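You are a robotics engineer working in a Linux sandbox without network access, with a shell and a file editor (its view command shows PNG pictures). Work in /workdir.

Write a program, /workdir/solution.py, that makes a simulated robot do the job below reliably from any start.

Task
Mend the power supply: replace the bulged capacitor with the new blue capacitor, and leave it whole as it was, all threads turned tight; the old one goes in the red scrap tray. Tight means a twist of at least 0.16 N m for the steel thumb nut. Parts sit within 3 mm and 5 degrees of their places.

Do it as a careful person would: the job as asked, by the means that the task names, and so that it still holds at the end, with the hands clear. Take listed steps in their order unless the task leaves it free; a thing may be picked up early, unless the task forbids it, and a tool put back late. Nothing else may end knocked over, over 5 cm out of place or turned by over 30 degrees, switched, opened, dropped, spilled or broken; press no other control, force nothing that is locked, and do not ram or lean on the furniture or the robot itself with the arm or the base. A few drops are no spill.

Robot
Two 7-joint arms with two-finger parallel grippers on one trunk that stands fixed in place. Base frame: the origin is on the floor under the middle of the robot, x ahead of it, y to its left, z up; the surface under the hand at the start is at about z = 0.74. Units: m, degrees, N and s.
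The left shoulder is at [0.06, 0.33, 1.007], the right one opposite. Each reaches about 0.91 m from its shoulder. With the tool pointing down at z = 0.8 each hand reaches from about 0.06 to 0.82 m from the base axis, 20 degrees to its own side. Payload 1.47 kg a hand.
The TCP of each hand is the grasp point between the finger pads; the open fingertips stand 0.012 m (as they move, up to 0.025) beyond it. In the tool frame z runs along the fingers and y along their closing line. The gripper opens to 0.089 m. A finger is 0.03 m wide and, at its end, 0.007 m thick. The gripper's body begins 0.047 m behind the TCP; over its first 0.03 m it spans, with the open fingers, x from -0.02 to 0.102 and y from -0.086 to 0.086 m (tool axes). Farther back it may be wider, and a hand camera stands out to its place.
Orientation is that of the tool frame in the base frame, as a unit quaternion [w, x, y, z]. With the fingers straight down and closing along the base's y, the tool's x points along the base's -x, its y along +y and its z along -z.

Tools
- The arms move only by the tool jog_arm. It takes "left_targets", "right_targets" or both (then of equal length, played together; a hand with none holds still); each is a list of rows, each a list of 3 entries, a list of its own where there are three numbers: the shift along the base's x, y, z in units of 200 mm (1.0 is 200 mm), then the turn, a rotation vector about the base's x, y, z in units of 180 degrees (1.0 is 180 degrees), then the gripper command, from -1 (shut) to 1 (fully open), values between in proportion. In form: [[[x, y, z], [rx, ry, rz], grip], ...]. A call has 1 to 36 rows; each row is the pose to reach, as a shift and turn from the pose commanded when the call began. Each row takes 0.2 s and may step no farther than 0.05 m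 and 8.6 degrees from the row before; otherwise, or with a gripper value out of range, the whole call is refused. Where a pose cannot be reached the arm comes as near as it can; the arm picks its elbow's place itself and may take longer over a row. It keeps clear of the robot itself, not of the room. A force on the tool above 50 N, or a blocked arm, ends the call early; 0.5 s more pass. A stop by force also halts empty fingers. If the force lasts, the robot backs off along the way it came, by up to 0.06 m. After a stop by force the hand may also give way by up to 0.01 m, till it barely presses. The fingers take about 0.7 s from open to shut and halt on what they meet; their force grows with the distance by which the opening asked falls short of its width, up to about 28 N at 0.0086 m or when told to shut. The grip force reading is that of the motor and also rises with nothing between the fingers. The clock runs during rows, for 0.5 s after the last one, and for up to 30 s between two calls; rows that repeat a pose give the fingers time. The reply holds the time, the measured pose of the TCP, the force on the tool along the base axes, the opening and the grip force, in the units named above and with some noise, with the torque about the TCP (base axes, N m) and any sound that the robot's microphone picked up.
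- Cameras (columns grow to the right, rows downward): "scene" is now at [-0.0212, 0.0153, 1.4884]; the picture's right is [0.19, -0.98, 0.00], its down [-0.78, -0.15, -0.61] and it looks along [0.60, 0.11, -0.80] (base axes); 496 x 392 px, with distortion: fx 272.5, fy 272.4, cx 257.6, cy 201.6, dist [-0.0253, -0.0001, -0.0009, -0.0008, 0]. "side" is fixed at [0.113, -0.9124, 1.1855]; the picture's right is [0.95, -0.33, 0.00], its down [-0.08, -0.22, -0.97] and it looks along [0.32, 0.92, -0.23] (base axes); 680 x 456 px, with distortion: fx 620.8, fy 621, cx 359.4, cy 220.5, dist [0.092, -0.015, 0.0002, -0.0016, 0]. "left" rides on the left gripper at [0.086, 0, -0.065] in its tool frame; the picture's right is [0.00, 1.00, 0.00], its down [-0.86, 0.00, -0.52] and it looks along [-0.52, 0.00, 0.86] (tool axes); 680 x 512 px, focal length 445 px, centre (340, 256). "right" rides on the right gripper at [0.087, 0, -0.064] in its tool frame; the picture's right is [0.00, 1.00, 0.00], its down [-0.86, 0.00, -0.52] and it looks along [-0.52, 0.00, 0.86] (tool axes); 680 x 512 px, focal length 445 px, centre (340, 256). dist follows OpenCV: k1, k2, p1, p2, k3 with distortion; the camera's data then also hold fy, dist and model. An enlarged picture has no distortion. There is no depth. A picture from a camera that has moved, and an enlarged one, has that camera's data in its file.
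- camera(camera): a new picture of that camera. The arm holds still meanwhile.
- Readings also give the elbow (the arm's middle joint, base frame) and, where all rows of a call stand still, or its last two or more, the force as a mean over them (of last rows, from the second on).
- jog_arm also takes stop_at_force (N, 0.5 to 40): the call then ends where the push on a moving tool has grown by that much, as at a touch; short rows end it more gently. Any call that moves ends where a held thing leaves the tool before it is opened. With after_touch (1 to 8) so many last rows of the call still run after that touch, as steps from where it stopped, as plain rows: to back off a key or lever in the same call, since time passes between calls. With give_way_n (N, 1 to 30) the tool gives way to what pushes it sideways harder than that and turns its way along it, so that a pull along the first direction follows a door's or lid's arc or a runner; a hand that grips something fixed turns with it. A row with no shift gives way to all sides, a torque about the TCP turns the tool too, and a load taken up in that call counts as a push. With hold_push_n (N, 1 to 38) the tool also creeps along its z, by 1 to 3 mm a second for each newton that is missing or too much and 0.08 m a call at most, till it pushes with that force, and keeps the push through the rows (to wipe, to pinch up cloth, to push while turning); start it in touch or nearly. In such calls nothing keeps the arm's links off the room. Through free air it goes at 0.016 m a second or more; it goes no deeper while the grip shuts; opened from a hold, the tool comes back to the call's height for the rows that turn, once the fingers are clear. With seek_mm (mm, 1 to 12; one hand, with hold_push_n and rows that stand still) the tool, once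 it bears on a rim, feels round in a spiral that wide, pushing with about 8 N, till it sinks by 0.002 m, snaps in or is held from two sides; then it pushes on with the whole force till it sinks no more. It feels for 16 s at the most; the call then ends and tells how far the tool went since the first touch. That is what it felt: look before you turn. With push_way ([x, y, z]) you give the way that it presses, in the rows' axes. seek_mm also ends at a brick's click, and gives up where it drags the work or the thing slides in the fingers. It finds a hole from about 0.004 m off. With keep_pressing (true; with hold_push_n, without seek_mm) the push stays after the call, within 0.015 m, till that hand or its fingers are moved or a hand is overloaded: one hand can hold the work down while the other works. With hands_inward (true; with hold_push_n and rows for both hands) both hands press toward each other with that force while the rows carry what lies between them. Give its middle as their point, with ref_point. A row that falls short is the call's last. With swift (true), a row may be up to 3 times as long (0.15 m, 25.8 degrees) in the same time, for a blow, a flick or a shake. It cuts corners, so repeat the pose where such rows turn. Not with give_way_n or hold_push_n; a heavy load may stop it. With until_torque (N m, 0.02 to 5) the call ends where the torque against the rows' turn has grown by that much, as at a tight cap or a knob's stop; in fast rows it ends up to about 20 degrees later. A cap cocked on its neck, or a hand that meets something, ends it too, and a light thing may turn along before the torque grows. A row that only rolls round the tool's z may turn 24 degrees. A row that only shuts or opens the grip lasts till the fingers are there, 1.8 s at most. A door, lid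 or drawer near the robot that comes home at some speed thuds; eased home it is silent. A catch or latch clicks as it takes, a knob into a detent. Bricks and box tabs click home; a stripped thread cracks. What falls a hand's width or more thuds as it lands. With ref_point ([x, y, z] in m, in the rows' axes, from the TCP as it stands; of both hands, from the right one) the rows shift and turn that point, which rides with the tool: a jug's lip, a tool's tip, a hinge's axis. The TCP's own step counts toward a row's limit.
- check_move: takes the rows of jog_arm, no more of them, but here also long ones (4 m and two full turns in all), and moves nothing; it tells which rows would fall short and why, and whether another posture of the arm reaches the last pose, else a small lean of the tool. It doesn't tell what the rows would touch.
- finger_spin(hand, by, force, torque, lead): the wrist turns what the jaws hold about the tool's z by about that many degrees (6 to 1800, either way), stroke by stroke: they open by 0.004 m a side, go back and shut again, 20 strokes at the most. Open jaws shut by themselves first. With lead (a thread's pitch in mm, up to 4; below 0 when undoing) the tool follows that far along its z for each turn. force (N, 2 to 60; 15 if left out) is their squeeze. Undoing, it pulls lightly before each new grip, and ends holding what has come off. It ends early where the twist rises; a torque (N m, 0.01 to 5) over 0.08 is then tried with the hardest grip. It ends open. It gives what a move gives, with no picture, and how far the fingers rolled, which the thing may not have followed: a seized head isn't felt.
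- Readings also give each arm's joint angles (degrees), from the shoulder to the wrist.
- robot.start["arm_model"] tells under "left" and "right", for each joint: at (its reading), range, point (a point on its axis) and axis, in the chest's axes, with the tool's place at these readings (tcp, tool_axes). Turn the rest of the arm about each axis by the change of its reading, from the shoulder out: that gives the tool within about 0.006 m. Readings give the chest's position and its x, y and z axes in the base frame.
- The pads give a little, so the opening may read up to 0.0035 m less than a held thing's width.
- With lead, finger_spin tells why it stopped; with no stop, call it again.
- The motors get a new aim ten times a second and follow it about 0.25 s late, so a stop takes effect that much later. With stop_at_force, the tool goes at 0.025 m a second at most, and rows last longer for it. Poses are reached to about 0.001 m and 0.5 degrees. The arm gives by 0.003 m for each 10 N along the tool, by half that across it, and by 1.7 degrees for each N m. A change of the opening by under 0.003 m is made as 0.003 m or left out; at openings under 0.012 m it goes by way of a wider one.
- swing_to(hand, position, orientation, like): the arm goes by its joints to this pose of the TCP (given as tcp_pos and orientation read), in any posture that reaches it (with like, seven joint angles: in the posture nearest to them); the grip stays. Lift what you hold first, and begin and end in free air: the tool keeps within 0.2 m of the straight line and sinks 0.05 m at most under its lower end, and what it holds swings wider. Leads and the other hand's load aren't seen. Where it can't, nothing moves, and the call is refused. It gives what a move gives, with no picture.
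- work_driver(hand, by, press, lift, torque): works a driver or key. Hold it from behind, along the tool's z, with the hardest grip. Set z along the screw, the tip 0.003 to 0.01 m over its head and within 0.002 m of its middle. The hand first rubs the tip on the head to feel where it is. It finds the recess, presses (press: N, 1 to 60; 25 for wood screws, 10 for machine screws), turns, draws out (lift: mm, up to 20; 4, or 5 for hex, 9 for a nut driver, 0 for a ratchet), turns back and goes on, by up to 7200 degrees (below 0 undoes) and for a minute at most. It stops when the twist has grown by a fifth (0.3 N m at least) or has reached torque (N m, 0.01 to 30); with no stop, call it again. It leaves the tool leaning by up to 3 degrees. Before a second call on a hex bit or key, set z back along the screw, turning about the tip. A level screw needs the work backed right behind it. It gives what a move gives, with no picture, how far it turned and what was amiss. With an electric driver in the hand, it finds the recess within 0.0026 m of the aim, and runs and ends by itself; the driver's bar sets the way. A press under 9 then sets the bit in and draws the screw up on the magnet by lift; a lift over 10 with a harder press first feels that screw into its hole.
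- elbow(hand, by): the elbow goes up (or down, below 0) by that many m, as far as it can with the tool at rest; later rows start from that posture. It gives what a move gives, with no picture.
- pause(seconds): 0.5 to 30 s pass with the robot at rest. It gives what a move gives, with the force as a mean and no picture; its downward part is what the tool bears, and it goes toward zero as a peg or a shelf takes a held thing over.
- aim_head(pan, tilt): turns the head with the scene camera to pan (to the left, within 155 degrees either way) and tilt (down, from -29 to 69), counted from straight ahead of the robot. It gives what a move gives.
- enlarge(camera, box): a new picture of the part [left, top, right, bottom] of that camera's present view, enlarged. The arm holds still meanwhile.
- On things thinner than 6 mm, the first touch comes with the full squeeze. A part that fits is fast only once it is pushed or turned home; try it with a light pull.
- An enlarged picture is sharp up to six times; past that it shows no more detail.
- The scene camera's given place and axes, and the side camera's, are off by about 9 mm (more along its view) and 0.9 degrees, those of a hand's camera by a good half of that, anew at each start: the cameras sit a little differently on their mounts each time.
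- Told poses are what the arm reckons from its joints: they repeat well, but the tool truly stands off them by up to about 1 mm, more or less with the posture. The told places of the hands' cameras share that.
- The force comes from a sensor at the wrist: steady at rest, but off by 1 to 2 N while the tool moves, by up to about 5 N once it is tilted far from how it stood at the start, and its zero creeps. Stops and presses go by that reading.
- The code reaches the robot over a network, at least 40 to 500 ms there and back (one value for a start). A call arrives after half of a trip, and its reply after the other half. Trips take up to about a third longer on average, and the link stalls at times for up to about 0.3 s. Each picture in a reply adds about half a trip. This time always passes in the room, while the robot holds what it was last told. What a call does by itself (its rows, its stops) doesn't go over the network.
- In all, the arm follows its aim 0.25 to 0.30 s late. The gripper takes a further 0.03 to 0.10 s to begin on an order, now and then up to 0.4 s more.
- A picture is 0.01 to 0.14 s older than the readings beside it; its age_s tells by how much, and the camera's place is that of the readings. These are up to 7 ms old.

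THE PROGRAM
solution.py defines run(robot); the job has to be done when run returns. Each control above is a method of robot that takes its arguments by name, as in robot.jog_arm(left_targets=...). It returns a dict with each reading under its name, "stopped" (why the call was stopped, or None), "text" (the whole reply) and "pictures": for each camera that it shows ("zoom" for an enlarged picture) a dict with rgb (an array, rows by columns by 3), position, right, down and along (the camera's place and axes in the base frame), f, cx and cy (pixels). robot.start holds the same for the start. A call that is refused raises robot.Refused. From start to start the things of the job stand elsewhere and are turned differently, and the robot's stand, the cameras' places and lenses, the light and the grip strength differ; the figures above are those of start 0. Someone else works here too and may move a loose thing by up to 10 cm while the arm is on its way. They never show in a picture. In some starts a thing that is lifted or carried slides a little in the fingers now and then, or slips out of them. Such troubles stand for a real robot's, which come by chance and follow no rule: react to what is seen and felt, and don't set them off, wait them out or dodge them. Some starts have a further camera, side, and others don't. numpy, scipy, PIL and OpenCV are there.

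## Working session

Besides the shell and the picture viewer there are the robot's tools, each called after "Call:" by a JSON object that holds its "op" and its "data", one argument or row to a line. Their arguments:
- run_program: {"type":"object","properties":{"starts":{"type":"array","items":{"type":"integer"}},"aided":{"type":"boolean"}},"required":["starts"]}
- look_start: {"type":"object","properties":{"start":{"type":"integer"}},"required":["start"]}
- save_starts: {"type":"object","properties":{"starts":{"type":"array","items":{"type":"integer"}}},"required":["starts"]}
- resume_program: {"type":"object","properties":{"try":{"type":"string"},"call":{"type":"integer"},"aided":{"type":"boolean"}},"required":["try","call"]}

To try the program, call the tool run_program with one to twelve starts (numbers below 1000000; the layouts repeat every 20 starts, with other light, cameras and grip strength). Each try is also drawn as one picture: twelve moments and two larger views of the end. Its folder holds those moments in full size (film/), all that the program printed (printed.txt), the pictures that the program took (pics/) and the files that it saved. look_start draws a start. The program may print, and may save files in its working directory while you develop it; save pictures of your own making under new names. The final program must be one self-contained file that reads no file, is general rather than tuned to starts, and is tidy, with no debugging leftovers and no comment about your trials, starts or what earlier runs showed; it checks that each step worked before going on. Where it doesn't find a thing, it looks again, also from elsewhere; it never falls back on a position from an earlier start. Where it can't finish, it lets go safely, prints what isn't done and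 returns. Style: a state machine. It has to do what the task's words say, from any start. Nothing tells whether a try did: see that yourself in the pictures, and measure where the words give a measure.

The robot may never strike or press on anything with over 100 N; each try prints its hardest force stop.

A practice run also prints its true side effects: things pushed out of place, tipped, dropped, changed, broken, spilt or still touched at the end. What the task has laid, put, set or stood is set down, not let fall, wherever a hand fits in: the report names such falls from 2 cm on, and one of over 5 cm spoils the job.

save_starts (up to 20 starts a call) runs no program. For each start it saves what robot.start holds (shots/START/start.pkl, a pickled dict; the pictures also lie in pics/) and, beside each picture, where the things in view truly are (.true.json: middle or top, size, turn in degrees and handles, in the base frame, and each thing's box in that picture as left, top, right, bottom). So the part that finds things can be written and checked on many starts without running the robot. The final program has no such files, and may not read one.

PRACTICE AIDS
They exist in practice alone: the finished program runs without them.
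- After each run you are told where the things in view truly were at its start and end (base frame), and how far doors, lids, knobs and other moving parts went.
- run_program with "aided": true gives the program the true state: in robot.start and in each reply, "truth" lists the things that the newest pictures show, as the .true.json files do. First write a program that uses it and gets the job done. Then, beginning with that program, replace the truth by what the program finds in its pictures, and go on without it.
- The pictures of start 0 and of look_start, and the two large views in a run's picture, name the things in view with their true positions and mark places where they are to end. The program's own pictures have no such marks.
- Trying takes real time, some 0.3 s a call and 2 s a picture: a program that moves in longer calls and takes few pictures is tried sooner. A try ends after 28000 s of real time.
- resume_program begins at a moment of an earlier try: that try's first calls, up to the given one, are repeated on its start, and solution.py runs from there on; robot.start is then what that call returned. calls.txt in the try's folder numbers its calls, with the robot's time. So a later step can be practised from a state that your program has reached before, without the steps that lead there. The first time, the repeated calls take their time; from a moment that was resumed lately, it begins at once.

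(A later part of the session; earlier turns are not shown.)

```bash
cd /workdir && cat src/60_job.py
```

```text
# ---------------------------------------------------------------- the job

class State(Enum):
    SURVEY = auto()
    CALIBRATE = auto()
    PLAN = auto()
    SEARCH = auto()
    FETCH = auto()
    PARK = auto()
    UNDO_NUT = auto()
    LIFT_OFF = auto()
    PULL_OLD = auto()
    SCRAP_OLD = auto()
    PLUG_IN = auto()
    PUT_ON = auto()
    START_NUT = auto()
    TIGHTEN = auto()
    INSPECT = auto()
    RECOVER = auto()
    GIVE_UP = auto()
    DONE = auto()


class Repair:
    """The state machine. Each state is a method of the same name that returns the next state or raises Trouble."""
    MOST_TROUBLES, MOST_VISITS = 5, 14

    def __init__(self, robot):
        self.link = Link(robot)
        self.arms = [Arm(self.link, side) for side in ("left", "right")]
        self.bench = Bench(self.arms)
        self.part = self.grip = self.hold = self.scene = None
        self.scrapped = False
        self.troubles, self.visits = Counter(), Counter()

    def run(self, state=State.SURVEY):
        while state is not State.DONE:
            step = state, self.part
            self.visits[step] += 1
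            if self.visits[step] > self.MOST_VISITS and state not in (State.PLAN, State.GIVE_UP):
                state = State.GIVE_UP
            try:
                state = getattr(self, state.name.lower())()
            except Trouble as trouble:
                print(f"{state.name.lower()}: {trouble}")
                self.troubles[step] += 1
                state = State.RECOVER if self.troubles[step] < self.MOST_TROUBLES else State.GIVE_UP

    # ---- moving about

    def use(self, arm):
        """Hand the work to an arm; the other one goes out of the way."""
        if arm is not self.arm:
            self.rest()
            self.arm = arm

    def rest(self):
        self.travel(self.arm.rest_pose)
        self.arm.raise_elbow()

    def travel(self, goal, opening=None):
        """Go to a pose in free air, no higher than it takes to clear everything with the hand and its load."""
        arm, start = self.arm, self.arm.aim
        arm.opening = arm.opening if opening is None else opening
        points, clutter = hand_points(max(arm.opening, arm.width)), self.bench.clutter(self.hold and self.part)
        if self.hold:
            points = np.vstack([points, self.hold.inner(self.part.points)])
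        widest, ends = -math.inf, None
        for z in np.arange(min(start.pos[2], goal.pos[2]), BENCH_Z + 0.37, 0.012):
            corners = [pose if z <= pose.pos[2] else arm.drawn_in(pose.at(z)) for pose in (start, goal)]
            gap = clutter.gap(np.array([pose.outer(points) for pose in arm.route(*corners, step=0.015, swing=6)]))
            if gap > widest + 0.002:
                widest, ends = gap, corners
            if gap > 0.013:
                break
        swift = {} if self.hold else {"swift": True}
        arm.follow(line(start, ends[0].pos, 0.03) + arm.route(*ends, swing=16 if swift else 8) + line(ends[1], goal.pos, 0.025), **swift)
        if not arm.pose.near(goal, 0.008, 5):
            raise Trouble(f"the {arm.side} arm fell short of its goal")

    def look_at(self, point, height, arm=None, ahead=0.02):
        """Take a hand camera's picture of a point from above."""
        clutter, views = self.bench.clutter(), []
        for viewer, wrist in itertools.product([arm] if arm else self.arms, range(-135, 136, 15)):
            yaw = viewer.easy_yaw(point) + wrist
            wanted = Pose(at_height(point, height) + ahead * heading(yaw), tool_axes(yaw))
            pose = viewer.drawn_in(wanted)
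            cost = (min(viewer.strain(pose), 9) / 3 + viewer.way_to(pose) + 20 * flat_distance(pose.pos, wanted.pos)
                    + 300 * max(0.0, 0.015 - clutter.gap(pose.outer(hand_points(JAW_OPEN)))))
            views.append((cost, viewer, pose))
        _, viewer, pose = min(views, key=lambda view: view[0])
        self.use(viewer)
        self.travel(pose, JAW_OPEN)
        return viewer.look()

    # ---- seeing

    def sight(self, picture, part, around, radius, swing=180, floor=BENCH_Z):
        """The best sighting of a loose part that rests within radius of a pose."""
        others, sightings = self.bench.clutter(part, self.bench.tray), []
        for lying, shape in enumerate([part.shape, part.lying_shape] if part.lying_shape else [part.shape]):
            guess = part.resting(around.pos, around.yaw, lying, floor)
            sightings.append(picture.find(shape, guess, radius + CAP_LENGTH * lying, 180 if lying else swing,
                                          lambda places: others.gaps(places - UP * 0.002) > -0.008))
        return max(sightings, key=lambda sighting: sighting.merit)

    def locate(self, picture, part, radius=0.13):
        """Look for a loose part where it was, then around there. Tells whether it was found."""
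        sighting = self.sight(picture, part, part.pose, 0.02, 12)
        if sighting.merit < 0.72:
            sighting = max(sighting, self.sight(picture, part, part.pose, radius), key=lambda seen: seen.merit)
        if sighting.sure:
            part.pose = stripe_pose(picture, sighting.pose) if sighting.shape is NEW_CAP else sighting.pose
        return sighting.sure

    def measure_hold(self):
        """See how the part sits in the fingers."""
        part, picture = self.part, self.arm.look()
        expected = self.arm.pose @ self.hold.inverse()
        sighting = picture.find(part.shape, expected, 0.012, 3)
        if sighting.support < 0.4:
            raise Trouble(f"the {part.name} does not sit well in the fingers")
        pose = cross_pose(picture, sighting.pose) if part is self.bench.new else sighting.pose
        self.hold = pose.inverse() @ self.arm.pose

    # ---- taking and leaving

    def close_on(self, pose, grip, by_touch=False):
        """Lower the open jaws round the part from above its pose, and shut them."""
        arm, tool, width = self.arm, self.part.tool_pose(pose, grip), self.part.width(pose, grip)
        growth = (tip_length(width) - tip_length(arm.opening)) * -tool.axes[2, 2] + 0.0005
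        met = arm.feel(tool.moved(-UP * (growth + 0.004) * by_touch))
        if met != by_touch or arm.pose.pos[2] > tool.pos[2] + 0.002:
            raise Trouble(f"the fingers did not get down round the {self.part.name}")
        if by_touch:
            arm.rise(growth)
        arm.squeeze(width)
        self.take_over(pose, grip)

    def take_over(self, pose, grip):
        """Note that the jaws hold the part, which they have centred."""
        tool = self.arm.pose
        self.grip, self.hold = grip, pose.moved(-tool.axes[:, 1] * tool.inner(pose.pos)[1] * (not is_lying(pose))).inverse() @ tool
        self.arm.load_width = self.part.width(pose, grip)
        self.part.fitted, self.part.spot = False, self.part.spot if self.part.fitted else None

    def let_go(self):
        """Open the jaws gently and draw the hand back along its fingers."""
        arm = self.arm
        width, self.hold = arm.width, None
        arm.jaws(width + 0.0055)
        arm.jaws(min(width + 0.014, JAW_OPEN))
        back = line(arm.aim, arm.aim.outer([0, 0, -0.032]), 0.011)
        arm.follow(back + [back[-1].moved(UP * 0.02)])

    def set_down(self, spot):
        """Carry the part to a pose and leave it there once it touches."""
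        arm, tool = self.arm, spot @ self.hold
        self.travel(tool.moved(UP * 0.025))
        if not arm.feel(tool.moved(-UP * 0.006), gentle=0.012) or arm.pose.pos[2] > tool.pos[2] + 0.006:
            raise Trouble(f"the {self.part.name} did not come to rest where it should")
        self.part.pose = spot
        self.let_go()

    def tug(self, lead_in=()):
        """Pull lightly at what the jaws hold, after the poses of lead_in, and tell whether it is fast."""
        arm, slack = self.arm, self.arm.support
        path = [arm.aim, *lead_in]
        arm.follow(path + [path[-1].moved(UP * 0.002)] * 3)
        return slack - arm.support > 1.8

    def unload(self, free):
        """Rise until the tool bears no more than it did in free air."""
        for _ in range(5):
            if self.arm.support - free < 1:
                break
            self.arm.rise(0.0003 * (self.arm.support - free))

    # ---- states: getting to know the bench

    def survey(self):
        for self.arm in self.arms:
            self.arm.opening = JAW_OPEN
            self.arm.follow(self.arm.route(self.arm.aim, self.arm.rest_pose, swing=16), swift=True)
            self.arm.raise_elbow()
        bench, cover = self.bench, self.bench.plates[0]
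        for pan in (None, 0, 35, -35):
            if pan is not None:
                self.link.call("aim_head", pan=pan, tilt=50)
            self.scene = Picture(self.link.call("camera", camera="scene")["pictures"]["scene"])
            sighting = self.scene.find(COVER, cover.home.moved([0.5, 0, 0]), 0.4, 180, reaches=(4, 2, 1.5))
            if sighting.sure:
                break
        else:
            raise Trouble("the supply does not show")
        facing_away = sighting.pose.axes[:, 1] @ sighting.pose.pos < 0
        bench.supply = Pose.level(at_height(sighting.pose.pos, 0.0), sighting.pose.yaw + 180 * facing_away)
        bench.front = bench_edge(self.scene, bench.supply, -bench.supply.axes[:, 1], (-0.1, 0.4))
        bench.left = bench_edge(self.scene, bench.supply, -bench.supply.axes[:, 0], (-0.15, 0.2))
        middle = bench.supply @ Pose.level([0.05, -0.08, BENCH_Z])
        pixels = self.scene.project(middle.outer(oblong(0.5, 0.44))).clip(0, np.array(self.scene.rgb.shape[1::-1]) - 1)
        box = [int(value) for value in (*pixels.min(axis=0), *pixels.max(axis=0))]
        close = Picture(self.link.call("enlarge", camera="scene", box=box)["pictures"]["zoom"])
        for part in (bench.tray, bench.block, bench.new):
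            sighting = self.sight(close, part, middle, 0.3)
            part.pose = sighting.pose if sighting.sure else None
        return State.CALIBRATE

    def calibrate(self):
        bench = self.bench
        for arm in self.arms[::-1]:
            if arm.supply:
                continue
            self.use(arm)
            near, far = sorted(stud_places(bench.supply, NUT_TOP_Z), key=lambda place: flat_distance(place, arm.shoulder))
            along = min((bench.supply.yaw, bench.supply.yaw + 180), key=lambda yaw: abs(wrap(yaw - arm.easy_yaw(near))))
            self.travel(arm.drawn_in(Pose((near + far) / 2 + UP * 0.115 - 0.025 * heading(along), tool_axes(along))), JAW_OPEN)
            pictures = [arm.look()]
            cover = pictures[0].find(COVER, bench.supply @ bench.plates[0].home, 0.06, 8, reaches=(24, 12, 6, 4), free_height=True)
            if not cover.sure:
                raise Trouble(f"the cover does not show to the {arm.side} hand")
            rough = cover.pose.at(0.0)
            near = min(stud_places(rough, NUT_TOP_Z), key=lambda place: flat_distance(place, near))
            order = 1 if arm.wrist_angle(arm.pose) < 0 else -1
            for wrist, offset in ((-120, (0, 0, 0.035)), (-60, (0.06, 0.025, 0.04)), (0, (0, 0, 0.035)),
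                                  (60, (0.06, -0.025, 0.04)), (120, (0, 0, 0.035))):
                axes = tool_axes(arm.easy_yaw(near) + order * wrist)
                self.travel(arm.drawn_in(Pose(near - axes @ offset, axes)))
                pictures.append(arm.look())
            arm.mount, arm.supply = adjust_mount(pictures, rough)
            for part in (bench.tray, bench.block, bench.new):
                part.pose = part.pose and arm.supply @ bench.supply.inverse() @ part.pose
            bench.supply = arm.supply
        for part in (*bench.nuts, *bench.plates, bench.new):
            bench.assign(part)
        if bench.tray.pose is None:
            self.part = bench.tray
            self.search()
        bench.book_spots()
        return State.PLAN

    def plan(self):
        """Choose the next part and what to do with it."""
        bench = self.bench
        if bench.supply is None:
            return State.SURVEY
        if bench.new.arm is None:
            return State.CALIBRATE
        if not bench.new.fitted:
            steps = [(bench.new, bench.new.pose is None or is_lying(bench.new.pose), State.FETCH),
                     *((nut, nut.fitted, State.UNDO_NUT) for nut in bench.nuts),
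                     *((plate, plate.fitted, State.LIFT_OFF) for plate in bench.plates),
                     (bench.old, bench.old.fitted, State.PULL_OLD),
                     (bench.old, not self.scrapped, State.FETCH),
                     (bench.new, True, State.FETCH)]
        else:
            steps = [*((plate, not plate.fitted, State.FETCH) for plate in bench.plates[::-1]),
                     *(step for nut in bench.nuts[::-1]
                       for step in ((nut, not nut.fitted, State.FETCH), (nut, nut.twist < TIGHT, State.TIGHTEN))),
                     (bench.old, not self.scrapped, State.FETCH),
                     (None, True, State.INSPECT)]
        self.part, _, state = next(step for step in steps if step[1])
        return state

    def search(self):
        """Look for a loose part from above, in widening circles."""
        part, bench = self.part, self.bench
        last = part.pose or bench.supply @ Pose.level([0.05, -0.12, BENCH_Z])
        rings = [last.pos + radius * heading(angle) for radius, step in ((0.17, 60), (0.34, 40)) for angle in range(0, 360, step)]
        for index, place in enumerate([last.pos, *rings]):
            if index and (bench.inland(place) < -0.02 or bench.supply.inner(place)[1] > 0.18 or place[0] < 0.25):
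                continue
            picture = self.look_at(place, BENCH_Z + 0.22, ahead=0.0)
            sighting = self.sight(picture, part, Pose.level(place, last.yaw), 0.17)
            if sighting.sure:
                part.pose = sighting.pose
                return State.PLAN
        raise Trouble(f"the {part.name} is nowhere to be seen")

    # ---- states: handling loose parts

    def fetch(self):
        """Take a part from the bench, with the grip for its next step if there is room and reach for that."""
        part, bench = self.part, self.bench
        if part.pose is None:
            return State.SEARCH
        for looks in range(5):
            clutter = bench.clutter(part)
            useful = bench.best_grip(part, part.pose, bench.useful_grips(part, part.pose), clutter)
            choice = useful or bench.best_grip(part, part.pose, bench.any_grips(part, part.pose), clutter, -0.004)
            if choice is None:
                self.locate(self.look_at(part.pose.pos, BENCH_Z + 0.18), part)
                raise Trouble(f"no hand can get at the {part.name}")
            arm, grip = choice
            hover = part.tool_pose(part.pose, grip).moved(UP * HOVER)
            opening = part.width(part.pose, grip) + 2 * grip.play
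            if looks and arm is self.arm and arm.pose.near(hover, 0.015, 12) and opening == arm.opening:
                break
            self.use(arm)
            self.travel(hover, opening)
            picture = arm.look()
            if not self.locate(picture, part):
                return State.SEARCH
            for other in (bench.tray, bench.block):
                if other.pose and flat_distance(other.pose.pos, part.pose.pos) < 0.13:
                    sighting = self.sight(picture, other, other.pose, 0.015, 6)
                    other.pose = sighting.pose if sighting.merit > 0.7 else other.pose
        else:
            raise Trouble(f"the {part.name} does not keep its place")
        self.close_on(part.pose, grip, by_touch=is_lying(part.pose) or part.height < 0.01)
        arm.rise(0.03, 0.01)
        if part is bench.old:
            return State.SCRAP_OLD
        if not useful or is_lying(part.pose) or not (part is bench.new or bench.new.fitted):
            return State.PARK
        return State.PLUG_IN if part is bench.new else State.START_NUT if part.shape is NUT else State.PUT_ON

    def park(self):
        """Set the held part down on the bench; a capacitor held aslant is stood on its plug."""
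        part = self.part
        lying = is_lying(self.arm.pose @ self.hold.inverse()) and self.grip.pitch < 45
        spot = self.bench.parking_spot(part, self.arm, self.hold, lying)
        if spot is None:
            raise Trouble(f"there is no room for the {part.name}")
        part.spot = None
        self.set_down(spot)
        return State.PLAN

    # ---- states: taking the supply apart

    def find_nut(self):
        """Hover over the nut on its stud and tell where its top is."""
        nut, arm = self.part, self.part.arm
        self.use(arm)
        home = self.bench.home(nut)
        self.travel(self.nut_tool(home.pos, 0).moved(UP * 0.03), 2 * NUT_RADIUS + 0.012)
        picture = arm.look()
        sighting = picture.find(NUT, home, 0.012, free_height=True)
        if not sighting.sure or flat_distance(sighting.pose.pos, home.pos) > 0.003:
            raise Trouble(f"the {nut.name} does not show on its stud")
        if sighting.pose.pos[2] < NUT_TOP_Z + 0.0015:
            return picture.fit(NUT, home).pose.pos
        return at_height(home.pos, sighting.pose.pos[2])

    def nut_tool(self, top, end):
        """The tool's pose on a nut at one end of a stroke (1: counter-clockwise, -1: clockwise) or in its middle."""
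        nut = self.part
        return nut.tool_pose(Pose.level(top, nut.arm.easy_yaw(top) + end * self.bench.sweep(nut)), Grip(0, nut.pitch))

    def wind_to(self, top, end):
        """Open the jaws round the nut and go to an end of the stroke."""
        arm, goal = self.arm, self.nut_tool(top, end)
        arm.opening, arm.load_width, aim = 2 * NUT_RADIUS + 0.012, None, arm.aim
        angle = arm.wrist_angle(goal) - arm.wrist_angle(aim)
        angle += wrap(split_axes(goal.axes)[0] - split_axes(aim.axes)[0] - angle)
        above = aim.pos[2] > goal.pos[2] + 0.005
        arm.follow([aim] + screw(goal.at(aim.pos[2]) if above else goal, top, -angle, 20, lead=0)[::-1], swift=True)
        if above and arm.feel(goal):
            raise Trouble(f"the fingers did not get down round the {self.part.name}")

    def stroke(self, top, way):
        """The poses of a whole stroke with shut jaws (way 1: undoing, -1: tightening)."""
        self.arm.opening, self.arm.load_width = 0.0, 2 * NUT_RADIUS
        return screw(self.arm.aim, top, way * 2 * self.bench.sweep(self.part), 8.3 if self.part.pitch else 20)

    def undo_nut(self):
        nut, arm, top = self.part, self.part.arm, self.find_nut()
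        lead = THREAD_PITCH * self.bench.sweep(nut) / 180
        nut.twist = 0.0
        for _ in range(math.ceil(12 * THREAD_PITCH / lead)):
            self.wind_to(top, -1)
            fast = self.tug(self.stroke(top, 1)[1:])
            top = at_height(top, min(top[2] + lead, STUD_TIP_Z + NUT_HEIGHT - 0.002))
            if not fast and not arm.feel(arm.aim.moved(UP * 0.008), force=4):
                rise = arm.pose.pos[2] - self.nut_tool(top, 1).pos[2]
                self.take_over(Pose.level(top + UP * rise, split_axes(arm.pose.axes)[0]), Grip(0, nut.pitch))
                return State.PARK
        raise Trouble(f"the {nut.name} does not come off")

    def lift_off(self):
        plate, arm = self.part, self.part.arm
        self.use(arm)
        home, grip = self.bench.home(plate), self.bench.home_grip(plate)
        self.travel(plate.tool_pose(home, grip).moved(UP * 0.05), plate.width(home, grip) + 2 * grip.play)
        sighting = arm.look().find(plate.shape, home, 0.008, 3)
        if not sighting.sure:
            raise Trouble(f"the {plate.name} does not show on the studs")
        self.close_on(sighting.pose, grip)
        arm.rise(STUD_TIP_Z + 0.008 - home.pos[2] + plate.height, 0.004 + plate.height / 15)
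        return State.PARK

    def look_at_sockets(self, arm):
        self.use(arm)
        middle = arm.supply.at(CAP_TOP_Z)
        along = min((middle.yaw, middle.yaw + 180), key=lambda yaw: abs(wrap(yaw - arm.easy_yaw(middle.pos))))
        self.travel(arm.drawn_in(Pose(middle.pos + UP * 0.075 + 0.005 * heading(along), tool_axes(along))), JAW_OPEN)
        return arm.look()

    def pull_old(self):
        bench, old = self.bench, self.bench.old
        picture = self.look_at_sockets(bench.plates[-1].arm)
        sockets = [Pose.level([index * SOCKET_PITCH, 0, CAP_TOP_Z], -90) for index in (-1, 0, 1)]
        rim = circle(CAP_RADIUS - 0.0015, -0.001)
        brownness = [picture.share(BROWN, self.arm.supply @ socket, rim) - picture.share(BLUE, self.arm.supply @ socket, rim)
                     for socket in sockets]
        if np.diff(sorted(brownness))[-1] < 0.3:
            raise Trouble("no capacitor stands out as the bulged one")
        old.home = bench.new.home = sockets[int(np.argmax(brownness))]
        for cap in (old, bench.new):
            bench.assign(cap)
        self.use(old.arm)
        home, grip = bench.home(old), bench.home_grip(old)
        self.travel(old.tool_pose(home, grip).moved(UP * 0.05), 2 * (CAP_RADIUS + grip.play))
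        self.close_on(home, grip)
        self.arm.rise(0.025, 0.002)
        return State.SCRAP_OLD

    def scrap_old(self):
        bench, arm, old, tray = self.bench, self.arm, self.bench.old, self.bench.tray
        lying = is_lying(arm.pose @ self.hold.inverse())
        for looks in range(4):
            spots = [old.resting(tray.pose.pos, yaw, lying, BENCH_Z + 0.004) for yaw in range(0, 360, 10)]
            spots = [spot.moved(at_height(spot.axes[:, 2], 0) * CAP_LENGTH / 2) for spot in spots]
            clutter = bench.clutter(old, tray)
            costs = [arm.strain(spot @ self.hold, HOVER) + arm.way_to(spot @ self.hold)
                     + 200 * max(0.0, 0.014 - bench.hand_gap(clutter, spot @ self.hold, arm.width + 0.014)) for spot in spots]
            if min(costs) == math.inf:
                return State.PARK
            spot = spots[int(np.argmin(costs))]
            hover = (spot @ self.hold).moved(UP * 0.08)
            if looks and flat_distance(arm.pose.pos, hover.pos) < 0.02:
                break
            self.travel(arm.drawn_in(hover))
            if not self.locate(arm.look(), tray):
                raise Trouble("the scrap tray is not where it was")
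        self.set_down(spot)
        self.scrapped = True
        return State.PLAN

    # ---- states: putting it together

    def line_up(self, home, rise, gap):
        """Hover by rise over the part's place, see how it sits in the fingers, and line it up by gap over its place."""
        self.travel((home @ self.hold).moved(UP * rise))
        self.measure_hold()
        seat = home @ self.hold
        if self.arm.feel(seat.moved(UP * gap), gentle=0.002):
            raise Trouble(f"the {self.part.name} met something on its way in")
        return seat

    def plug_in(self):
        cap, arm = self.part, self.arm
        seat = self.line_up(self.bench.home(cap), 0.062, PLUG_LENGTH + 0.003)
        free = arm.support
        arm.feel(seat, gentle=0.02)
        if arm.pose.pos[2] > seat.pos[2] + PLUG_LENGTH - 0.0015:
            arm.press(10, seek_mm=4)
        for push in (20, 27, 34):
            arm.press(push, rows=10)
            self.unload(free)
            if arm.pose.pos[2] < seat.pos[2] + 0.002 and self.tug():
                break
        else:
            raise Trouble("the new capacitor does not click home")
        cap.fitted = True
        self.let_go()
        picture = self.look_at_sockets(arm)
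        home = self.bench.home(cap)
        sighting = picture.find(NEW_CAP, home, 0.006)
        print("cap", (sighting.pose.pos - home.pos) * 1000, sighting.support, wrap(stripe_pose(picture, sighting.pose).yaw - home.yaw))
        return State.PLAN

    def put_on(self):
        plate, arm = self.part, self.arm
        home = self.bench.home(plate)
        tips = STUD_TIP_Z - home.pos[2] + (0.003 if plate.shape is COVER else plate.height)
        seat = self.line_up(home, STUD_TIP_Z + 0.012 - home.pos[2] + plate.height, tips + 0.003)
        for miss in [np.zeros(3), *(0.0012 * heading(home.yaw + angle) for angle in (0, 180, 90, 270))]:
            arm.feel(seat.moved(miss - UP * 0.004), gentle=0.04)
            if arm.pose.pos[2] < seat.pos[2] + 0.002:
                break
            arm.rise(seat.pos[2] + tips + 0.003 - arm.aim.pos[2])
        else:
            raise Trouble(f"the {plate.name} does not go over the studs")
        plate.fitted = True
        self.let_go()
        sighting = arm.look().find(plate.shape, home, 0.008, 3, free_height=True)
        if not sighting.sure or not sighting.pose.near(home, 0.003, 1.5):
            print(f"the {plate.name} does not lie flat")
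            return State.LIFT_OFF
        return State.PLAN

    def start_nut(self):
        """Set the nut on its stud and turn it until the thread has caught."""
        nut, arm = self.part, self.arm
        top = at_height(self.bench.home(nut).pos, STUD_TIP_Z + NUT_HEIGHT)
        on_tip = Pose.level(top, arm.easy_yaw(top) + self.bench.sweep(nut) - self.grip.yaw)
        for _ in range(3):
            seat = self.line_up(on_tip, 0.014, 0.003)
            free = arm.support
            arm.feel(seat.moved(-UP * 0.008), gentle=0.012)
            if arm.pose.pos[2] > seat.pos[2] - 0.001:
                arm.press(4, seek_mm=3)
            arm.follow(self.stroke(top, -1), hold_push_n=3, push_way=(-UP).tolist())
            self.unload(free)
            if self.tug():
                nut.fitted, nut.pose = True, arm.pose @ self.hold.inverse()
                self.hold = None
                return State.TIGHTEN
            arm.rise(0.012)
        raise Trouble(f"the thread of the {nut.name} does not catch")

    def tighten(self):
        nut, arm = self.part, self.part.arm
        top = nut.pose.pos if arm is self.arm and arm.loaded else self.find_nut()
        top = at_height(self.bench.home(nut).pos, top[2])
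        lead = THREAD_PITCH * self.bench.sweep(nut) / 180
        firm_strokes = 0
        for _ in range(math.ceil(12 * THREAD_PITCH / lead)):
            self.wind_to(top, 1)
            slack, start = self.twist_about(top), arm.wrist_angle(arm.pose)
            if arm.follow(self.stroke(top, -1), until_torque=0.1):
                firm_strokes += 1
                for _ in range(25):
                    twist = self.twist_about(top) - slack
                    print(f"twist {twist:.3f} at {arm.wrist_angle(arm.pose) - start:.1f}")
                    nut.twist = max(nut.twist, twist)
                    if nut.twist > TIGHT + 0.1 or arm.wrist_angle(arm.pose) < -self.bench.sweep(nut) - 8:
                        break
                    arm.follow(screw(arm.aim, top, -3, 3)[1:])
            top = at_height(top, max(top[2] - lead, NUT_TOP_Z))
            if nut.twist > TIGHT + 0.03 or firm_strokes == 4:
                break
        self.let_go()
        if nut.twist < TIGHT + 0.005:
            nut.twist = 0.0
            raise Trouble(f"the {nut.name} does not get tight")
        return State.PLAN

    def twist_about(self, axis):
        """The counter-clockwise torque on the tool about the vertical through a point."""
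        arm = self.arm
        return float((arm.reading("wrist_torque") + np.cross(arm.pose.pos - axis, arm.reading("force")))[2])

    # ---- states: the end, and trouble

    def inspect(self):
        bench = self.bench
        picture = self.look_at(bench.tray.pose.pos, BENCH_Z + 0.18)
        self.locate(picture, bench.tray)
        print("old", self.sight(picture, bench.old, bench.tray.pose, 0.05, floor=BENCH_Z + 0.004).merit)
        self.travel(self.arm.rest_pose, JAW_OPEN)
        print("The supply is mended: " + ", ".join(f"{nut.name} {nut.twist:.2f} N m" for nut in bench.nuts))
        return State.DONE

    def recover(self):
        """Get the hand free: a part that it still holds goes back on the bench."""
        arm, part = self.arm, self.part
        if self.hold and arm.loaded:
            arm.rise(0.02)
            return State.PARK
        if self.hold:
            pose = arm.pose @ self.hold.inverse()
            part.pose = part.resting(pose.pos, pose.yaw)
            self.hold = None
            arm.jaws(JAW_OPEN / 2)
            return State.SEARCH
        arm.jaws(min(max(arm.opening, arm.width + 0.012), JAW_OPEN))
        if arm.pose.pos[2] < BENCH_Z + 0.18:
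            arm.rise(0.04)
        return State.PLAN

    def give_up(self):
        bench = self.bench
        try:
            if self.hold and self.arm.loaded:
                self.arm.feel(self.arm.aim.at(BENCH_Z))
                self.let_go()
            self.hold = None
            self.arm.jaws(JAW_OPEN)
            if bench.supply:
                self.travel(self.arm.rest_pose)
        except Trouble as trouble:
            print(f"could not clear the hands: {trouble}")
        undone = [f"the {part.name} is not in its place" for part in (bench.new, *bench.plates, *bench.nuts) if not part.fitted]
        undone += [f"the {nut.name} is not known to be tight" for nut in bench.nuts if nut.twist < TIGHT]
        undone += [] if self.scrapped else ["the bulged capacitor is not in the scrap tray"]
        print("Not done: " + "; ".join(undone or ["the last check"]))
        return State.DONE


def run(robot):
    Repair(robot).run()
```

```bash
cd /workdir && cat src/30_picture.py src/35_shapes.py src/40_calib.py src/45_find.py
```

```text
# ---------------------------------------------------------------- pictures

def paint(hue, spread, saturation):
    """Make a test that rates pixels from 0 to 1 for having this colour."""
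    def rate(rgb):
        hsv = cv2.cvtColor(np.ascontiguousarray(rgb, np.float32) / 255, cv2.COLOR_RGB2HSV)
        near = 1 - (np.abs(wrap(hsv[..., 0] - hue)) - spread) / 6
        return np.clip(np.minimum(near, (hsv[..., 1] - saturation) / 0.08), 0, 1)
    return rate


GREEN, RED, BLUE = paint(138, 38, 0.1), paint(6, 12, 0.42), paint(229, 11, 0.42)
WOOD, BROWN, YELLOW = paint(35, 12, 0.28), paint(24, 16, 0.2), paint(47, 10, 0.55)


@dataclass(eq=False)
class Shape:
    """How a thing looks: convex solids and flat rims about the middle of its top, its colour, its symmetry."""
    solids: list
    rims: list
    colour: object = None
    period: float = 0.0
    least_merit: float = 0.55

    @property
    def size(self):
        return max(np.linalg.norm(solid, axis=1).max() for solid in self.solids)

    def silhouettes(self, pose, eye):
        """For each solid, the corners on its outline as seen from eye."""
        return [solid[cv2.convexHull(np.float32(cast(pose.outer(solid), eye, pose.pos[2]) - pose.pos[:2]),
                                     returnPoints=False)[:, 0]] for solid in self.solids]

    def edges(self, pose, eye, spacing):
        """Points on the edges that show from eye, in the thing's frame, and their normals as cast on its level."""
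        outlines = self.silhouettes(pose, eye)
        hulls = [np.float32(cast(pose.outer(line), eye, pose.pos[2]) - pose.pos[:2]) for line in outlines]
        points, onward = [], []
        for index, line in enumerate(outlines + (self.rims if pose.inner(eye)[2] > 0 else [])):
            others = [hull for other, hull in enumerate(hulls) if index < len(hulls) and other != index]
            for a, b in zip(line, np.roll(line, -1, axis=0)):
                count = math.ceil(np.linalg.norm(b - a) / spacing)
                middle = cast(pose.outer((a + b) / 2), eye, pose.pos[2]) - pose.pos[:2]
                if all(cv2.pointPolygonTest(hull, tuple(middle), False) < 0 for hull in others):
                    points += [a + (b - a) * (i + 0.5) / count for i in range(count)]
                    onward += [(b - a) / np.linalg.norm(b - a) * 1e-4] * count
        points = np.array(points)
        along = cast(pose.outer(points + onward), eye, pose.pos[2]) - cast(pose.outer(points), eye, pose.pos[2])
        return points, along[:, ::-1] * [1, -1] / np.maximum(np.linalg.norm(along, axis=1, keepdims=True), 1e-12)


def cast(points, eye, z):
    """Where the lines of sight from eye through the points meet the level z."""
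    rays = np.asarray(points) - eye
    return eye[:2] + rays[..., :2] * ((z - eye[2]) / np.minimum(rays[..., 2:], -1e-3))


@dataclass
class Sighting:
    """A fitted pose, the share of its edges that the picture bears out, the share in view, the share with its colour."""
    shape: Shape
    pose: Pose
    support: float
    seen: float
    tint: float

    @property
    def merit(self):
        return self.support * min(self.seen / 0.4, 1) * min(self.tint / 0.25, 1)

    @property
    def sure(self):
        return self.merit > self.shape.least_merit


class Picture:
    """A picture and its camera; mount is the measured error of the told camera pose, in the camera's axes."""

    def __init__(self, data, mount=np.zeros(6), blinds=()):
        self.data = data
        self.rgb = cv2.GaussianBlur(data["rgb"].astype(np.float32), (0, 0), 0.8)
        self.remount(mount)
        self.clear = np.pad(np.ones(np.array(self.rgb.shape[:2]) - 6, np.float32), 3)
        for blind in blinds:
            cv2.fillConvexPoly(self.clear, cv2.convexHull(np.int32(self.project(blind).clip(-9999, 9999))), 0)
        self.clear = cv2.erode(self.clear, np.ones((7, 7)))

    def remount(self, mount):
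        told = np.array([self.data["right"], self.data["down"], self.data["along"]], float).T
        self.eye = np.array(self.data["position"], float) + told @ mount[:3]
        self.axes = told @ turn(mount[3:])

    def project(self, points):
        """Pixels (column, row) of points given as an array [..., 3]."""
        local = (np.asarray(points) - self.eye) @ self.axes
        depth = np.maximum(local[..., 2], 1e-4)
        x, y = local[..., 0] / depth, local[..., 1] / depth
        if "dist" in self.data:
            k1, k2, p1, p2, k3 = self.data["dist"]
            r = np.minimum(x * x + y * y, 3.0)
            gain = 1 + k1 * r + k2 * r ** 2 + k3 * r ** 3
            x, y = (x * gain + 2 * p1 * x * y + p2 * (r + 2 * x * x),
                    y * gain + p1 * (r + 2 * y * y) + 2 * p2 * x * y)
        return np.stack([self.data["cx"] + self.data["f"] * x,
                         self.data["cy"] + self.data.get("fy", self.data["f"]) * y], axis=-1)

    def grain(self, points):
        """The size of a pixel at the points."""
        return np.maximum((np.asarray(points) - self.eye) @ self.axes[:, 2], 0.02) / self.data["f"]

    def sample(self, points, blur=0.0):
        """Colours at a two-dimensional array of points, and whether each of them is in plain view."""
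        pixels = np.float32(self.project(points).clip(-9999, 9999))
        rgb = cv2.GaussianBlur(self.rgb, (0, 0), blur) if blur > 0.5 else self.rgb
        return (cv2.remap(rgb, pixels, None, cv2.INTER_LINEAR, borderMode=cv2.BORDER_REPLICATE),
                cv2.remap(self.clear, pixels, None, cv2.INTER_NEAREST))

    def plan(self, frame, half, pitch):
        """The picture laid on a frame's plane, 2 * half + 1 cells square, with x along the columns."""
        steps = np.arange(-half, half + 1) * pitch
        cells = np.stack([*np.meshgrid(steps, steps), np.zeros((len(steps), len(steps)))], axis=-1)
        return self.sample(frame.outer(cells), 0.4 * pitch / self.grain(frame.pos))

    def scan(self, shape, guess, radius, swing, allowed=None, count=1):
        """The poses within radius and swing of the guess whose outline and colour match best, each after its score."""
        size = shape.size
        pitch = max(min(size / 24, 0.002, radius / 12) if shape.period else 0.0008, radius / 200, 0.7 * self.grain(guess.pos))
        arm, reach = math.ceil(1.25 * size / pitch) + 4, math.ceil(radius / pitch)
        rgb, clear = self.plan(Pose.level(guess.pos), arm + reach, pitch)
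        dx, dy = (ndimage.gaussian_filter(np.sqrt(rgb), (1, 1, 0), order=order) for order in ((0, 1, 0), (1, 0, 0)))
        weight = cv2.erode(clear, np.ones((3, 3))) / ((dx * dx + dy * dy).sum(2) + 0.01)
        tint = (shape.colour(rgb) - 0.3) * clear if shape.colour else 0 * clear
        field = np.float32(np.stack([(dx * dx - dy * dy).sum(2) * weight, 2 * (dx * dy).sum(2) * weight, tint], axis=-1))
        offsets = np.stack(np.meshgrid(*[np.arange(-reach, reach + 1) * pitch] * 2, [0.0]), axis=-1)[:, :, 0]
        swing = min(swing, shape.period / 2)
        poses = [guess.moved(rotation=UP * yaw)
                 for yaw in np.linspace(-swing, swing, 2 * math.ceil(math.radians(swing) * size / pitch / 2) + 1)]
        scores = np.array([cv2.matchTemplate(field, self.stencil(shape, pose, arm, pitch), cv2.TM_CCORR) for pose in poses])
        best = np.where(allowed(guess.pos + offsets) if allowed else True, scores.max(axis=0), -9)
        peaks = np.argwhere(best == ndimage.maximum_filter(best, 7))
        peaks = peaks[np.argsort(-best[tuple(peaks.T)])[:count]]
        return [(best[row, column], poses[scores[:, row, column].argmax()].moved(offsets[row, column])) for row, column in peaks]

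    def find(self, shape, guess, radius, swing=0, allowed=None, **options):
        """The sighting near the guess that the picture bears out best."""
        def within(places):
            near = np.linalg.norm(places - guess.pos, axis=-1) < radius + 0.002
            return near & allowed(places) if allowed else near

        tile = 2 * radius if shape.period else min(2 * radius, np.linalg.norm(guess.pos - self.eye) / 4)
        steps = np.arange(-round(radius / tile - 0.01), round(radius / tile - 0.01) + 1) * tile
        peaks = [peak for shift in lattice(steps, steps, (0,)) if np.linalg.norm(shift) < radius + 0.7 * tile
                 for peak in self.scan(shape, guess.moved(shift), tile / 2, swing, within, count=4)]
        poses = [pose for _, pose in sorted(peaks, key=lambda peak: -peak[0])[:2 if radius < 0.03 else 4]]
        if shape.period and radius > 0.03:
            poses = [self.scan(shape, pose, 0.015, 8)[0][1] for pose in poses]
        return max((self.fit(shape, pose, **options) for pose in poses), key=lambda sighting: sighting.merit)

    def stencil(self, shape, pose, arm, pitch):
        """What scan expects of a pose: the direction of its edges, and its colour inside them but not around."""
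        def cells(points):
            flat = cast(pose.outer(points), self.eye, pose.pos[2]) - pose.pos[:2]
            return np.int32(np.round(flat / pitch + arm))

        stencil = np.zeros((2 * arm + 1, 2 * arm + 1, 3), np.float32)
        points, normals = shape.edges(pose, self.eye, pitch)
        (columns, rows), (nx, ny) = cells(points).clip(0, 2 * arm).T, normals.T
        np.add.at(stencil[..., :2], (rows, columns), np.stack([nx * nx - ny * ny, 2 * nx * ny], axis=1) / len(points))
        inside = np.zeros(stencil.shape[:2], np.uint8)
        cv2.fillConvexPoly(inside, cells(shape.silhouettes(pose, self.eye)[0]), 1)
        around = cv2.dilate(inside, np.ones((9, 9))) - inside
        stencil[..., 2] = inside / inside.sum() - 0.5 * around / max(around.sum(), 1)
        return stencil

    def fit(self, shape, pose, reaches=(5, 3, 2), free_height=False):
        """Draw a pose onto the nearest edges; reaches are the half widths of the search in pixels."""
        for reach in reaches:
            level = pose.pos[2]
            points, normals = shape.edges(pose, self.eye, min(shape.size / 16, 0.002))
            flat = cast(pose.outer(points), self.eye, level)
            spots, across = np.insert(flat, 2, level, axis=1), np.insert(normals, 2, 0, axis=1)
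            grain = np.maximum(self.grain(spots), min(reach, 5) * 1e-4)[:, None]
            steps = np.arange(-reach - 1, reach + 1.1, 0.5)
            lines = spots[:, None] + (steps * grain)[..., None] * across[:, None]
            along = np.cross(across, UP)[:, None] * grain[..., None]
            samples = [self.sample(lines + along * side) for side in (-1.5, 0, 1.5)]
            profile, seen = sum(rgb for rgb, _ in samples) / 3, samples[1][1].min(axis=1) > 0
            contrast = np.linalg.norm(profile[:, 2:] - profile[:, :-2], axis=2)
            peak = 1 + (contrast * np.exp(-(steps[1:-1] / reach) ** 2 / 2))[:, 1:-1].argmax(axis=1)
            before, top, after = (contrast[np.arange(len(peak)), peak + side] for side in (-1, 0, 1))
            offset = steps[1:-1][peak] + 0.25 * np.clip((before - after) / np.minimum(before - 2 * top + after, -1e-6), -2, 2)
            weight = seen * np.clip(top / 8, 0, 1)

            def shifted(change):
                return pose.moved([change[0] / 1000, change[1] / 1000, change[2] / 1000 * free_height],
                                  UP * change[3] * (shape.period > 0))

            def misfit(change):
                gone = ((cast(shifted(change).outer(points), self.eye, level) - flat) * normals).sum(axis=1)
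                return np.concatenate([weight * (gone / grain[:, 0] - offset), 0.05 * change])

            change = least_squares(misfit, np.zeros(4), loss="cauchy", f_scale=reach / 4, max_nfev=12).x
            pose, left = shifted(change), misfit(change)[:-4] / np.maximum(weight, 1e-6)
        lengthwise = (across @ pose.axes[:, 0]) ** 2
        shares = np.array([lengthwise, 1 - lengthwise])
        support = shares @ (weight * (np.abs(left) < 1.2)) / np.maximum(shares @ seen, 1)
        body = shape.solids[0]
        tint = self.share(shape.colour, pose, (body + np.roll(body, 1, axis=0) + body.mean(axis=0)) / 3) if shape.colour else 1.0
        return Sighting(shape, pose, math.sqrt(support.prod()), (shares @ seen / shares.sum(axis=1)).min(), tint)

    def share(self, colour, pose, points):
        """How much of what shows of these points of a frame has the colour."""
        rgb, clear = self.sample(pose.outer(points)[None])
        return float((colour(rgb) * clear).sum() / max(clear.sum(), 1))



def slab(length, width, height, colour=None, holes=(), period=180, corner=0.0):
    top = oblong(length, width, corner=corner)
    return Shape([np.vstack([top, top - UP * height])], [top, *holes], colour, period)


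def can(top, colour=None):
    """A capacitor whose sleeve ends at top: lying, it is known by its colour; standing, by its bare metal disc."""
    body = [circle(CAP_DISC_RADIUS + 0.0015, top), circle(CAP_RADIUS, top - 0.002), circle(CAP_RADIUS, PLUG_LENGTH - CAP_LENGTH + 0.001)]
    plug = [circle(PLUG_RADIUS, PLUG_LENGTH - CAP_LENGTH), circle(PLUG_RADIUS, -CAP_LENGTH)]
    return Shape([np.vstack(body), np.vstack(plug)], [] if colour else [circle(CAP_DISC_RADIUS, top)], colour, 360 if colour else 0)


STUD_HOLES = [circle(HOLE_RADIUS, x=side * STUD_SPAN / 2, count=24) for side in (-1, 1)]
COVER = slab(0.2, 0.056, 0.06, GREEN, STUD_HOLES)
STRIP = slab(0.19, 0.047, 0.004, RED, STUD_HOLES)
BAR = slab(0.184, 0.028, 0.006, None, STUD_HOLES)
TRAY = slab(0.1265, 0.0965, 0.028, RED, corner=0.003)
BLOCK = slab(0.07, 0.07, 0.018, WOOD, [circle(0.007)], period=90)
NUT = Shape([np.vstack([circle(NUT_RADIUS), circle(NUT_RADIUS, -NUT_HEIGHT)])],
            [circle(NUT_RADIUS), circle(NUT_BORE_RADIUS)], least_merit=0.62)
NEW_CAP, LYING_NEW_CAP = can(0.0), can(0.0, BLUE)
OLD_CAP, LYING_OLD_CAP = can(-0.0035), can(-0.0035, BROWN)
LYING = turn([90, 0, 0])


def stud_places(supply, z):
    return supply.at(z).outer([[-STUD_SPAN / 2, 0, 0], [STUD_SPAN / 2, 0, 0]])


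def adjust_mount(pictures, supply):
    """Find the error of a hand camera's told pose, and the supply's frame, from the nuts in several pictures."""
    mount = np.zeros(6)
    for radius in (0.025, 0.004):
        marks = []
        for picture in pictures:
            picture.remount(mount)
            for index, place in enumerate(stud_places(supply, NUT_TOP_Z)):
                if picture.sample(place[None, None])[1].all():
                    nut = picture.find(NUT, Pose.level(place), radius, free_height=True)
                    if nut.sure and nut.seen > 0.7:
                        marks.append((picture, index, picture.project(nut.pose.pos)))
        if len(marks) < 6:
            raise Trouble("the nuts did not show in enough pictures")

        def unpack(values):
            return values[:6] * ([0.001] * 3 + [1] * 3), supply.moved([values[6] / 1000, values[7] / 1000, 0], UP * values[8])

        def misfit(values):
            trial_mount, trial_supply = unpack(values)
            errors = [values[:3] / 15, values[3:6] / 2]
            for picture, index, pixel in marks:
                picture.remount(trial_mount)
                errors.append(picture.project(stud_places(trial_supply, NUT_TOP_Z)[index]) - pixel)
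            return np.concatenate(errors)

        result = least_squares(misfit, least_squares(misfit, np.zeros(9), loss="soft_l1").x, loss="cauchy")
        mount, supply = unpack(result.x)
    return mount, supply


def bench_edge(picture, supply, outward, across):
    """How far the bench goes on from the supply's middle: the first step in colour that runs right across."""
    distances = np.arange(0.16, 0.6, 0.003)
    rgb, clear = picture.sample(at_height(supply.pos, BENCH_Z) + distances[:, None, None] * outward
                                + np.linspace(*across, 40)[:, None] * np.cross(UP, outward))
    steps = np.linalg.norm(np.log(rgb[4:] + 8) - np.log(rgb[:-4] + 8), axis=2) + (1 - clear[4:])
    crossing = np.quantile(steps, 0.35, axis=1)
    first = int(np.argmax(crossing > min(0.2, crossing.max() / 2)))
    return distances[2 + first + int(crossing[first:first + 5].argmax())]


def cross_pose(picture, cap):
    """An upright capacitor's pose as the cross on its top gives it, turned by as little as fits."""
    pitch, arm, reach = 0.0002, 32, 12
    grey = picture.plan(cap, arm + reach, pitch)[0].mean(axis=2)
    darkness = np.float32(np.log((cv2.morphologyEx(grey, cv2.MORPH_CLOSE, np.ones((9, 9))) + 5) / (grey + 5)))
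    x, y = np.meshgrid(*[np.arange(-arm, arm + 1)] * 2)
    angles, scores = np.arange(-45, 45, 0.5), []
    for cos, sin, _ in map(heading, angles + 45):
        lines = np.exp(-np.minimum(abs(x * cos + y * sin), abs(x * sin - y * cos)) ** 2 / 2) * (np.hypot(x, y) < arm)
        scores.append(cv2.matchTemplate(darkness, np.float32(lines), cv2.TM_CCOEFF_NORMED))
    index, row, column = np.unravel_index(np.argmax(scores), np.shape(scores))
    if scores[index][row, column] < 0.45:
        raise Trouble("the cross on the capacitor does not show")
    return cap @ Pose.level([(column - reach) * pitch, (row - reach) * pitch, 0], angles[index])


def stripe_pose(picture, cap):
    """An upright capacitor's pose with x toward its stripe, which lies between two arms of the cross."""
    cap = cross_pose(picture, cap)
    sides = [cap @ Pose.level([0, 0, -0.0004], angle) for angle in (0, 90, 180, 270)]
    paleness = [np.median(picture.sample(side.outer(lattice((0.0112, 0.0118), np.linspace(-0.002, 0.002, 7), (0,)))[None])[0][..., 0])
                for side in sides]
    if max(paleness) < 1.1 * sorted(paleness)[-2]:
        raise Trouble("the capacitor's stripe does not show")
    return sides[int(np.argmax(paleness))].at(cap.pos[2])
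```

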